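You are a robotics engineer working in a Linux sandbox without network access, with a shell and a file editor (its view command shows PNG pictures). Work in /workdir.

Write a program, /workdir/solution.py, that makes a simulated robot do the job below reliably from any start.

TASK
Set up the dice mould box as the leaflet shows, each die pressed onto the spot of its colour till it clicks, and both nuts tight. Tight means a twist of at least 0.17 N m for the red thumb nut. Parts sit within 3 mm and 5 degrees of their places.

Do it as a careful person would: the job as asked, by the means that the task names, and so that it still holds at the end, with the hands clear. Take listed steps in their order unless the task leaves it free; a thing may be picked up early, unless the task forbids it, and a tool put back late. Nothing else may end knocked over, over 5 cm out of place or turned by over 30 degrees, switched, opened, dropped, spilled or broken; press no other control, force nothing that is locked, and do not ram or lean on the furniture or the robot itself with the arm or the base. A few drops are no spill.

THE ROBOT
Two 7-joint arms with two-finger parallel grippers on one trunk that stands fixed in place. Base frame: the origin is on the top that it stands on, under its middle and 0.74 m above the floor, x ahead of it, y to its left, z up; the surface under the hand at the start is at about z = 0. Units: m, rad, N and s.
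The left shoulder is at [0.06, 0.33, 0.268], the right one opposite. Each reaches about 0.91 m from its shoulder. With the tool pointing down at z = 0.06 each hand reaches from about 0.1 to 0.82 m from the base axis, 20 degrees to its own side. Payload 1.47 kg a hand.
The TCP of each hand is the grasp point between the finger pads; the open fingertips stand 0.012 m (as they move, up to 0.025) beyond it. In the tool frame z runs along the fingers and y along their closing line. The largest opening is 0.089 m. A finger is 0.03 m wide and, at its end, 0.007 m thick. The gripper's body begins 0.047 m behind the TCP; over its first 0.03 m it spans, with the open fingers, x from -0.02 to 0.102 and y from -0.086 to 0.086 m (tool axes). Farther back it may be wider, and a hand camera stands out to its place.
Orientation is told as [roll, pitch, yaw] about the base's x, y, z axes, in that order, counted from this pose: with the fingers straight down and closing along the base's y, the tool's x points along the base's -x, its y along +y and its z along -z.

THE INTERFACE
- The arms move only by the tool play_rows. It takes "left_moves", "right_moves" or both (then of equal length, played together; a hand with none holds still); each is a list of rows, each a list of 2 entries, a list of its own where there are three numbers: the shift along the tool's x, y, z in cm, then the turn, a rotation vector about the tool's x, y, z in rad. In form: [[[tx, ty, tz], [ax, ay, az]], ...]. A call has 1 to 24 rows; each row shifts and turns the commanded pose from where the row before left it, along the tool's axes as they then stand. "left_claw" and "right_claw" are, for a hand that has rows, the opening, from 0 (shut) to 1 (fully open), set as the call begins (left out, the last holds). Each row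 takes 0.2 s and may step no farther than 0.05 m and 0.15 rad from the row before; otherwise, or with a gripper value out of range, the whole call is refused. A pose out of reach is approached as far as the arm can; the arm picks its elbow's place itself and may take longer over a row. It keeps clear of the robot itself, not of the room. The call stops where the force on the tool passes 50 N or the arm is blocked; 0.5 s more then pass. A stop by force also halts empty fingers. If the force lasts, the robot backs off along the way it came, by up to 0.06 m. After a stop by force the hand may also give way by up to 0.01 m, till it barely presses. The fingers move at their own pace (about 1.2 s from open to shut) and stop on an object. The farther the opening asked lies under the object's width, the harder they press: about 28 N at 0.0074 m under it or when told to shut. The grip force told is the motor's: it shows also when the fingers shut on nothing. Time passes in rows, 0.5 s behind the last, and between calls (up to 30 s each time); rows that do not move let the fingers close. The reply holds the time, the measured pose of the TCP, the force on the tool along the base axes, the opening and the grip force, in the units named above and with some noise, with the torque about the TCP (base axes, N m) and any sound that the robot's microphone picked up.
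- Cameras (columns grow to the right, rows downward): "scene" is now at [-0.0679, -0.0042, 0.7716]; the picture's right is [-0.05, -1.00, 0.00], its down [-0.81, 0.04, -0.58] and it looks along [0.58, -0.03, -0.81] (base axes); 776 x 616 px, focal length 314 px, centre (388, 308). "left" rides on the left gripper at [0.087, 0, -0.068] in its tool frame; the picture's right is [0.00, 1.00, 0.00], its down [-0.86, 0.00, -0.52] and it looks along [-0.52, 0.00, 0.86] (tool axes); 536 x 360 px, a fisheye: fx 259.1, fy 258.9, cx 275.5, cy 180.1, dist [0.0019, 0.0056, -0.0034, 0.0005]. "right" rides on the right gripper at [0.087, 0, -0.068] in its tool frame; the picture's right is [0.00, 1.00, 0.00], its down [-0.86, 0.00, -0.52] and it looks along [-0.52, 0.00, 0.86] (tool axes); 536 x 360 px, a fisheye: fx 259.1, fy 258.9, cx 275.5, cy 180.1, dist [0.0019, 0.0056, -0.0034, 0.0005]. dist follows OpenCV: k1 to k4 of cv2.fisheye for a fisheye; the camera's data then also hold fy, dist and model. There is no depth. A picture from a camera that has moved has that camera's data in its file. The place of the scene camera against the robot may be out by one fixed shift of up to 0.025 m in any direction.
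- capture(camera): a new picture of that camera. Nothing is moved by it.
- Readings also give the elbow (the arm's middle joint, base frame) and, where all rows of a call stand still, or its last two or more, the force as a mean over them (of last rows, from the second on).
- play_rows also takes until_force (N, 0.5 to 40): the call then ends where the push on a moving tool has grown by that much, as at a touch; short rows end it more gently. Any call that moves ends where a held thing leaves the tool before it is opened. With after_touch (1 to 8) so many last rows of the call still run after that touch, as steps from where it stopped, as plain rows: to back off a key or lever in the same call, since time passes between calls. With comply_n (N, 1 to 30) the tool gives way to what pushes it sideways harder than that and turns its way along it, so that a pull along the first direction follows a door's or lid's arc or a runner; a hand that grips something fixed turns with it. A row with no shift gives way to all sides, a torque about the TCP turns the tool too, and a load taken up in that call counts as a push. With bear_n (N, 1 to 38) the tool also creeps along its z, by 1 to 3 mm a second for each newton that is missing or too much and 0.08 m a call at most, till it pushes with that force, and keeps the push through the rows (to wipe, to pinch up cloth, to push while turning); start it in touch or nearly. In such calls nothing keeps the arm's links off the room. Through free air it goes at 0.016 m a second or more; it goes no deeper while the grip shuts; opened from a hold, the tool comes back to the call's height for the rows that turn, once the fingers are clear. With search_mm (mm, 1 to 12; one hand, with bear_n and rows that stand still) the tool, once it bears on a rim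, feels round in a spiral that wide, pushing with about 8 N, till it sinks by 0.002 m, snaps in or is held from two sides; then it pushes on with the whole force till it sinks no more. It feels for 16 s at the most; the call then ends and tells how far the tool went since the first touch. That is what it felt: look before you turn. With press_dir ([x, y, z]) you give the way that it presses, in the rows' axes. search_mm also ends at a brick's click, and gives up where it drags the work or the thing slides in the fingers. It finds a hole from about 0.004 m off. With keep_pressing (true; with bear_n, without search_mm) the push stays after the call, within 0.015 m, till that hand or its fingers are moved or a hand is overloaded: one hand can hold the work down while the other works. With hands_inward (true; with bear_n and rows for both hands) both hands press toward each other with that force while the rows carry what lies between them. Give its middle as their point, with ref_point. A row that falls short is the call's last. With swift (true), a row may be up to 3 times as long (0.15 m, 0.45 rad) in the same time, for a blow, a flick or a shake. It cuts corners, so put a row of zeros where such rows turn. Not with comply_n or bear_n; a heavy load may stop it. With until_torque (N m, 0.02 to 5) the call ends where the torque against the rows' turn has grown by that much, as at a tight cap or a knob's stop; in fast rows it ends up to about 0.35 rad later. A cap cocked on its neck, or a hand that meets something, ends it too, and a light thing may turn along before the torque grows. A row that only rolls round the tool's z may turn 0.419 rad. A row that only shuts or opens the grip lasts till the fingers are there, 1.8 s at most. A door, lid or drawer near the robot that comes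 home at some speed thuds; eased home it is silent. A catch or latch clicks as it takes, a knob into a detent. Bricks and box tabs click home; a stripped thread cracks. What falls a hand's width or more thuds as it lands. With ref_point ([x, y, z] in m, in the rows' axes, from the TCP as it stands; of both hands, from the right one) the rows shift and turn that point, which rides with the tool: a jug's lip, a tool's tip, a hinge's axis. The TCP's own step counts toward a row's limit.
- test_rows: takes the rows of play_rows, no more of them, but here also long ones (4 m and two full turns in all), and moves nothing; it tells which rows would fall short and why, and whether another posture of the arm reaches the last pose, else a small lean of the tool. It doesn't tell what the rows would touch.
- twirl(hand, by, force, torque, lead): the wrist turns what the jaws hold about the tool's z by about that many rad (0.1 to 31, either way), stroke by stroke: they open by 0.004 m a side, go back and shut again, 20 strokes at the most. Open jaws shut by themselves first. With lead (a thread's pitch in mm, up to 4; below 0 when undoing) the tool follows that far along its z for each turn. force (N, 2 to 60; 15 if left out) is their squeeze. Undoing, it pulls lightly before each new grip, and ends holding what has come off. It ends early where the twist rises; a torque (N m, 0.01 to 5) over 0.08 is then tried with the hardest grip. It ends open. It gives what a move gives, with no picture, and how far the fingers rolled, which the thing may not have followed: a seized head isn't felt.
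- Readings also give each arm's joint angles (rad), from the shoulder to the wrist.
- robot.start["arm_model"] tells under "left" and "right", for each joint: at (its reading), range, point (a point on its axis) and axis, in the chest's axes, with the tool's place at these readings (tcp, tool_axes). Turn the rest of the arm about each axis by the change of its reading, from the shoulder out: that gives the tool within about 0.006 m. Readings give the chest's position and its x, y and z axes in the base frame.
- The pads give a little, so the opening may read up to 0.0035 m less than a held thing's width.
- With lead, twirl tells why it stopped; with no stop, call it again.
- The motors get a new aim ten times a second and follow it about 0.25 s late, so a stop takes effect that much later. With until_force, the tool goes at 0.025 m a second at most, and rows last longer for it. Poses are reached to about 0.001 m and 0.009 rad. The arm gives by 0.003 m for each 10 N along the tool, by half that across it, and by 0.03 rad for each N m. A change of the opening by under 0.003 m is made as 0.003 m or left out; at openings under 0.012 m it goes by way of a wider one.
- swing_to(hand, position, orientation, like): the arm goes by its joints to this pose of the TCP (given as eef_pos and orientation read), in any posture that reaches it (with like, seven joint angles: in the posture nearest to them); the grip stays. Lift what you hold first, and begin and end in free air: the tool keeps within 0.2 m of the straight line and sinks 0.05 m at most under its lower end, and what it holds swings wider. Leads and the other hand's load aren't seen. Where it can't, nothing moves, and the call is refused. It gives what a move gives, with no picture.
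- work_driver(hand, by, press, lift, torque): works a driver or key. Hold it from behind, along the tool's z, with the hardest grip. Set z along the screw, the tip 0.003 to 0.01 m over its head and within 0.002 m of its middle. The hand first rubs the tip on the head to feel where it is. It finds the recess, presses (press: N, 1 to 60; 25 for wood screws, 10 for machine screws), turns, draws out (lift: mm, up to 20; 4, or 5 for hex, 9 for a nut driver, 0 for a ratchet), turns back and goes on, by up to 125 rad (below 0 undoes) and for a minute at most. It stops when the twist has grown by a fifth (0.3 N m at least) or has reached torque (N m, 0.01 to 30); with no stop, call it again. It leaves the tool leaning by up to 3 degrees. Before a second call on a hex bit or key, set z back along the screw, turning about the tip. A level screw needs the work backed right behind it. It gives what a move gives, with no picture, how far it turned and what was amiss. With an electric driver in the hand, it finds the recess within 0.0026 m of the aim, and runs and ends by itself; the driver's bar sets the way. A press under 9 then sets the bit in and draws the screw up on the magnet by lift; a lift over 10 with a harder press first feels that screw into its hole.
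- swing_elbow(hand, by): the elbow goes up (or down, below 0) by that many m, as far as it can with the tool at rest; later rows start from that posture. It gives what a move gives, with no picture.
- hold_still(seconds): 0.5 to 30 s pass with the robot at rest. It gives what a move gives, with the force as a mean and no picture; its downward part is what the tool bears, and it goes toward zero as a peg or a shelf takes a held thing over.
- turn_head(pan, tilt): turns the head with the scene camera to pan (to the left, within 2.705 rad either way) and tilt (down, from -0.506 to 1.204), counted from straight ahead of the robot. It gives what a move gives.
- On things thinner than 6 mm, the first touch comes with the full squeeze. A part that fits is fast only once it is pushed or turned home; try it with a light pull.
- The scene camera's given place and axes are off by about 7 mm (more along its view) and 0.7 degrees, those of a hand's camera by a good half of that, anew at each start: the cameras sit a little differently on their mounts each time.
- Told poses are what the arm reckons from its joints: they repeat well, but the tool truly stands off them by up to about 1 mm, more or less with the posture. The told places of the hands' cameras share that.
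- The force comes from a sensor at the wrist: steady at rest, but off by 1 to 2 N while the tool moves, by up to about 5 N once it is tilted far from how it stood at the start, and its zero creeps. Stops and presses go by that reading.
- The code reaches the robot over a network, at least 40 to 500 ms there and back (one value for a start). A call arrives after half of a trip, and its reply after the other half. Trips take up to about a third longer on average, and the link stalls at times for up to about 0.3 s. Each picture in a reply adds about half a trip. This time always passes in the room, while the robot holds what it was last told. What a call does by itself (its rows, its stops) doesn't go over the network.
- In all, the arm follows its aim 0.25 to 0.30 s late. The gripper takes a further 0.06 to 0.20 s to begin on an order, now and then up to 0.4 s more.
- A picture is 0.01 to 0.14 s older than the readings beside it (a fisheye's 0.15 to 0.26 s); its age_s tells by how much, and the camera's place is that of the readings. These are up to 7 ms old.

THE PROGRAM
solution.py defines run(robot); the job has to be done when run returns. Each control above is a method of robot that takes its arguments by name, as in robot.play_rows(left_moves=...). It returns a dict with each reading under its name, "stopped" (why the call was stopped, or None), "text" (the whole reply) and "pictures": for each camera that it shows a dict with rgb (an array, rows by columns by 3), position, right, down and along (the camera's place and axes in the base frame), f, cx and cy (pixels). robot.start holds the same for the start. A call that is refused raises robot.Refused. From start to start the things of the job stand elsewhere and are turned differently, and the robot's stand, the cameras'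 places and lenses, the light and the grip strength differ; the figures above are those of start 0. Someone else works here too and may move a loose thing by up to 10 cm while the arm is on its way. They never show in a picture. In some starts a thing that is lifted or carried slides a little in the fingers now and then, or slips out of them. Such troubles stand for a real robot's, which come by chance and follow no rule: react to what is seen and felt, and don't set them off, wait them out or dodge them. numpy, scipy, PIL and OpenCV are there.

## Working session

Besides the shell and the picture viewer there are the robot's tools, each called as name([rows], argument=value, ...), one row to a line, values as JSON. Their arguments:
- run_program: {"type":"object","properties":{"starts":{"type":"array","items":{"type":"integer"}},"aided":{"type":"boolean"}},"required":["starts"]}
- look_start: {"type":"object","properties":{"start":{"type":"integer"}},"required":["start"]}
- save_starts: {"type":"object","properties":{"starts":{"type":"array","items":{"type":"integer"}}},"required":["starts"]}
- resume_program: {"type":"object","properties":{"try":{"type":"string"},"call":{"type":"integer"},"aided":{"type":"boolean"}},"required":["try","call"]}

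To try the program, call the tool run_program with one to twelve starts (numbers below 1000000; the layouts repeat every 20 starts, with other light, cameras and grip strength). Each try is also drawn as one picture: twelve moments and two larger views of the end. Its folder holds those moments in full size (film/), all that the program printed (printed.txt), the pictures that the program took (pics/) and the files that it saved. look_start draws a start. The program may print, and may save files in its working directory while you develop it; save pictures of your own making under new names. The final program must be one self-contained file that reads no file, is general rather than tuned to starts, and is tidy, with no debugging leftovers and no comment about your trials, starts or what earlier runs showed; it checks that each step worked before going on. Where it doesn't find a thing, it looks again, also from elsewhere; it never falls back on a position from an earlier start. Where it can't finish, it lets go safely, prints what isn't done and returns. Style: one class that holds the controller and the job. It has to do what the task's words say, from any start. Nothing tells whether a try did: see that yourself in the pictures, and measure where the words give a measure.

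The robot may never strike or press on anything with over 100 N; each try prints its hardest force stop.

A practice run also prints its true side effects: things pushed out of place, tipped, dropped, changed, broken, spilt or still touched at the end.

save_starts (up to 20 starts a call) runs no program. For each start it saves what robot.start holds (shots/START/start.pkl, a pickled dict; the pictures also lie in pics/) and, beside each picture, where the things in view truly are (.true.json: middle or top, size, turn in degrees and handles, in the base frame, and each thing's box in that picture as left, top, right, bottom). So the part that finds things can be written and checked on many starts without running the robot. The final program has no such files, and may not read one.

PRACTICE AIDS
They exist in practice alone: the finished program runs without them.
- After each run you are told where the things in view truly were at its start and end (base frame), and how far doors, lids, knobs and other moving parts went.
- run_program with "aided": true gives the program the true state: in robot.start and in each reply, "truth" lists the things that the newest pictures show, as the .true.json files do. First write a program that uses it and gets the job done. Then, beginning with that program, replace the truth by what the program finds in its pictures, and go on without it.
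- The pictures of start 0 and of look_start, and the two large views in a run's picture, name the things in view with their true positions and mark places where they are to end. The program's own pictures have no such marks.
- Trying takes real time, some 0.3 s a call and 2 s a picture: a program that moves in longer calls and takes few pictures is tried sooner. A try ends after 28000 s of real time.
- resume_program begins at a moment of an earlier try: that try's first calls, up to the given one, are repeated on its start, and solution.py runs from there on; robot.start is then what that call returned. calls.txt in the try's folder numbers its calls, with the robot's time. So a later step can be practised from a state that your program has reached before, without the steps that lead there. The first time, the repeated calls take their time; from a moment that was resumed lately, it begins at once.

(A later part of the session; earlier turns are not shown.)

View /workdir/tmp/a.png

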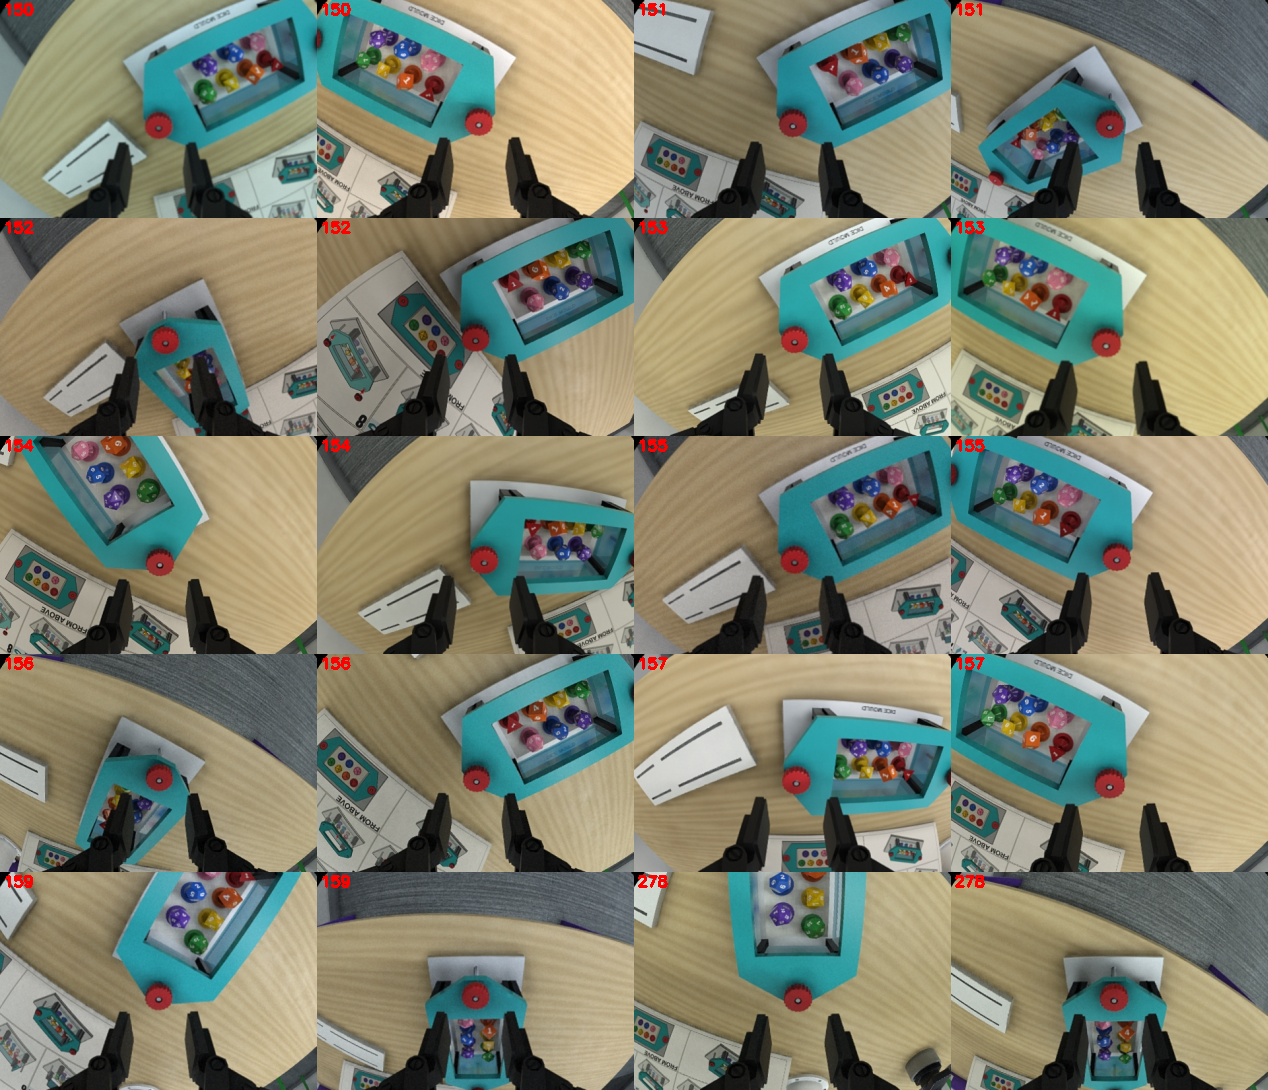

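View /workdir/tmp/c.png

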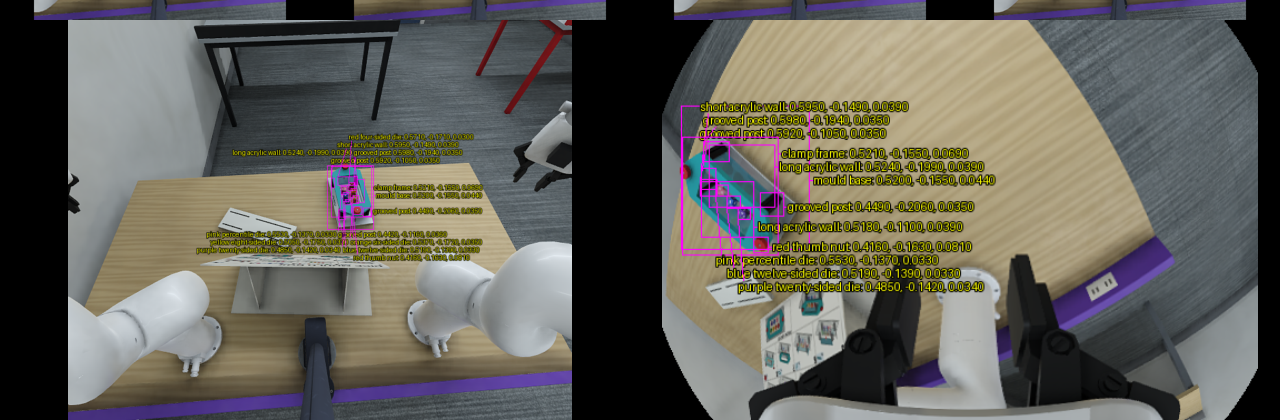

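```bash
cd /workdir && python - <<'EOF'
import cv2,numpy as np,glob,os
def last(d): return sorted(glob.glob(f'/workdir/runs/{d}/pics/*.png'),key=lambda f:int(os.path.basename(f).split('_')[0]))[-1]
L=[cv2.resize(cv2.imread(last(d))[235:355,215:335],None,fx=3.5,fy=3.5,interpolation=cv2.INTER_CUBIC) for d in ('056_start159','056_start278')]
cv2.imwrite('/workdir/tmp/b.png',(255*(np.hstack(L)/255)**.7).astype('uint8'))
EOF
for w in "left the tool" "met something" "did not get" "blocked" "askew" "not where" "in reach" "Not done" "^Done"; do echo "$w: $(grep -l "$w" runs/05[3-6]_start*/printed.txt | wc -l)"; done; md5sum solution.py runs/056_start159/solution.py
```

```text
left the tool: 8
met something: 6
did not get: 3
blocked: 0
askew: 1
not where: 6
in reach: 2
Not done: 0
^Done: 20
0350803bfda541ad56cc9b4961f77578  solution.py
0350803bfda541ad56cc9b4961f77578  runs/056_start159/solution.py
```

View /workdir/tmp/b.png

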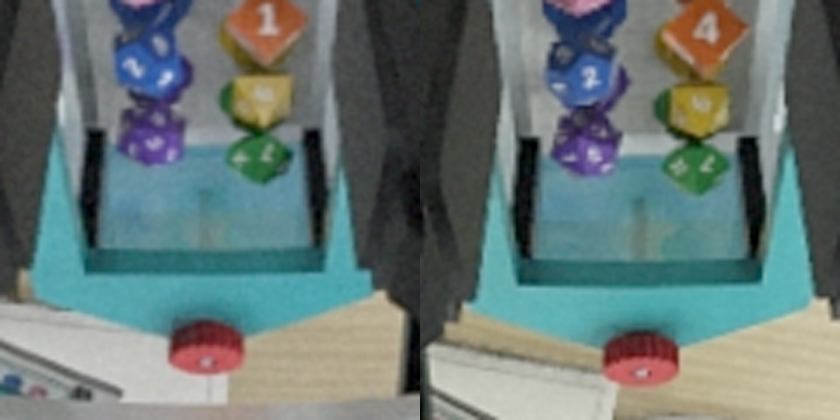

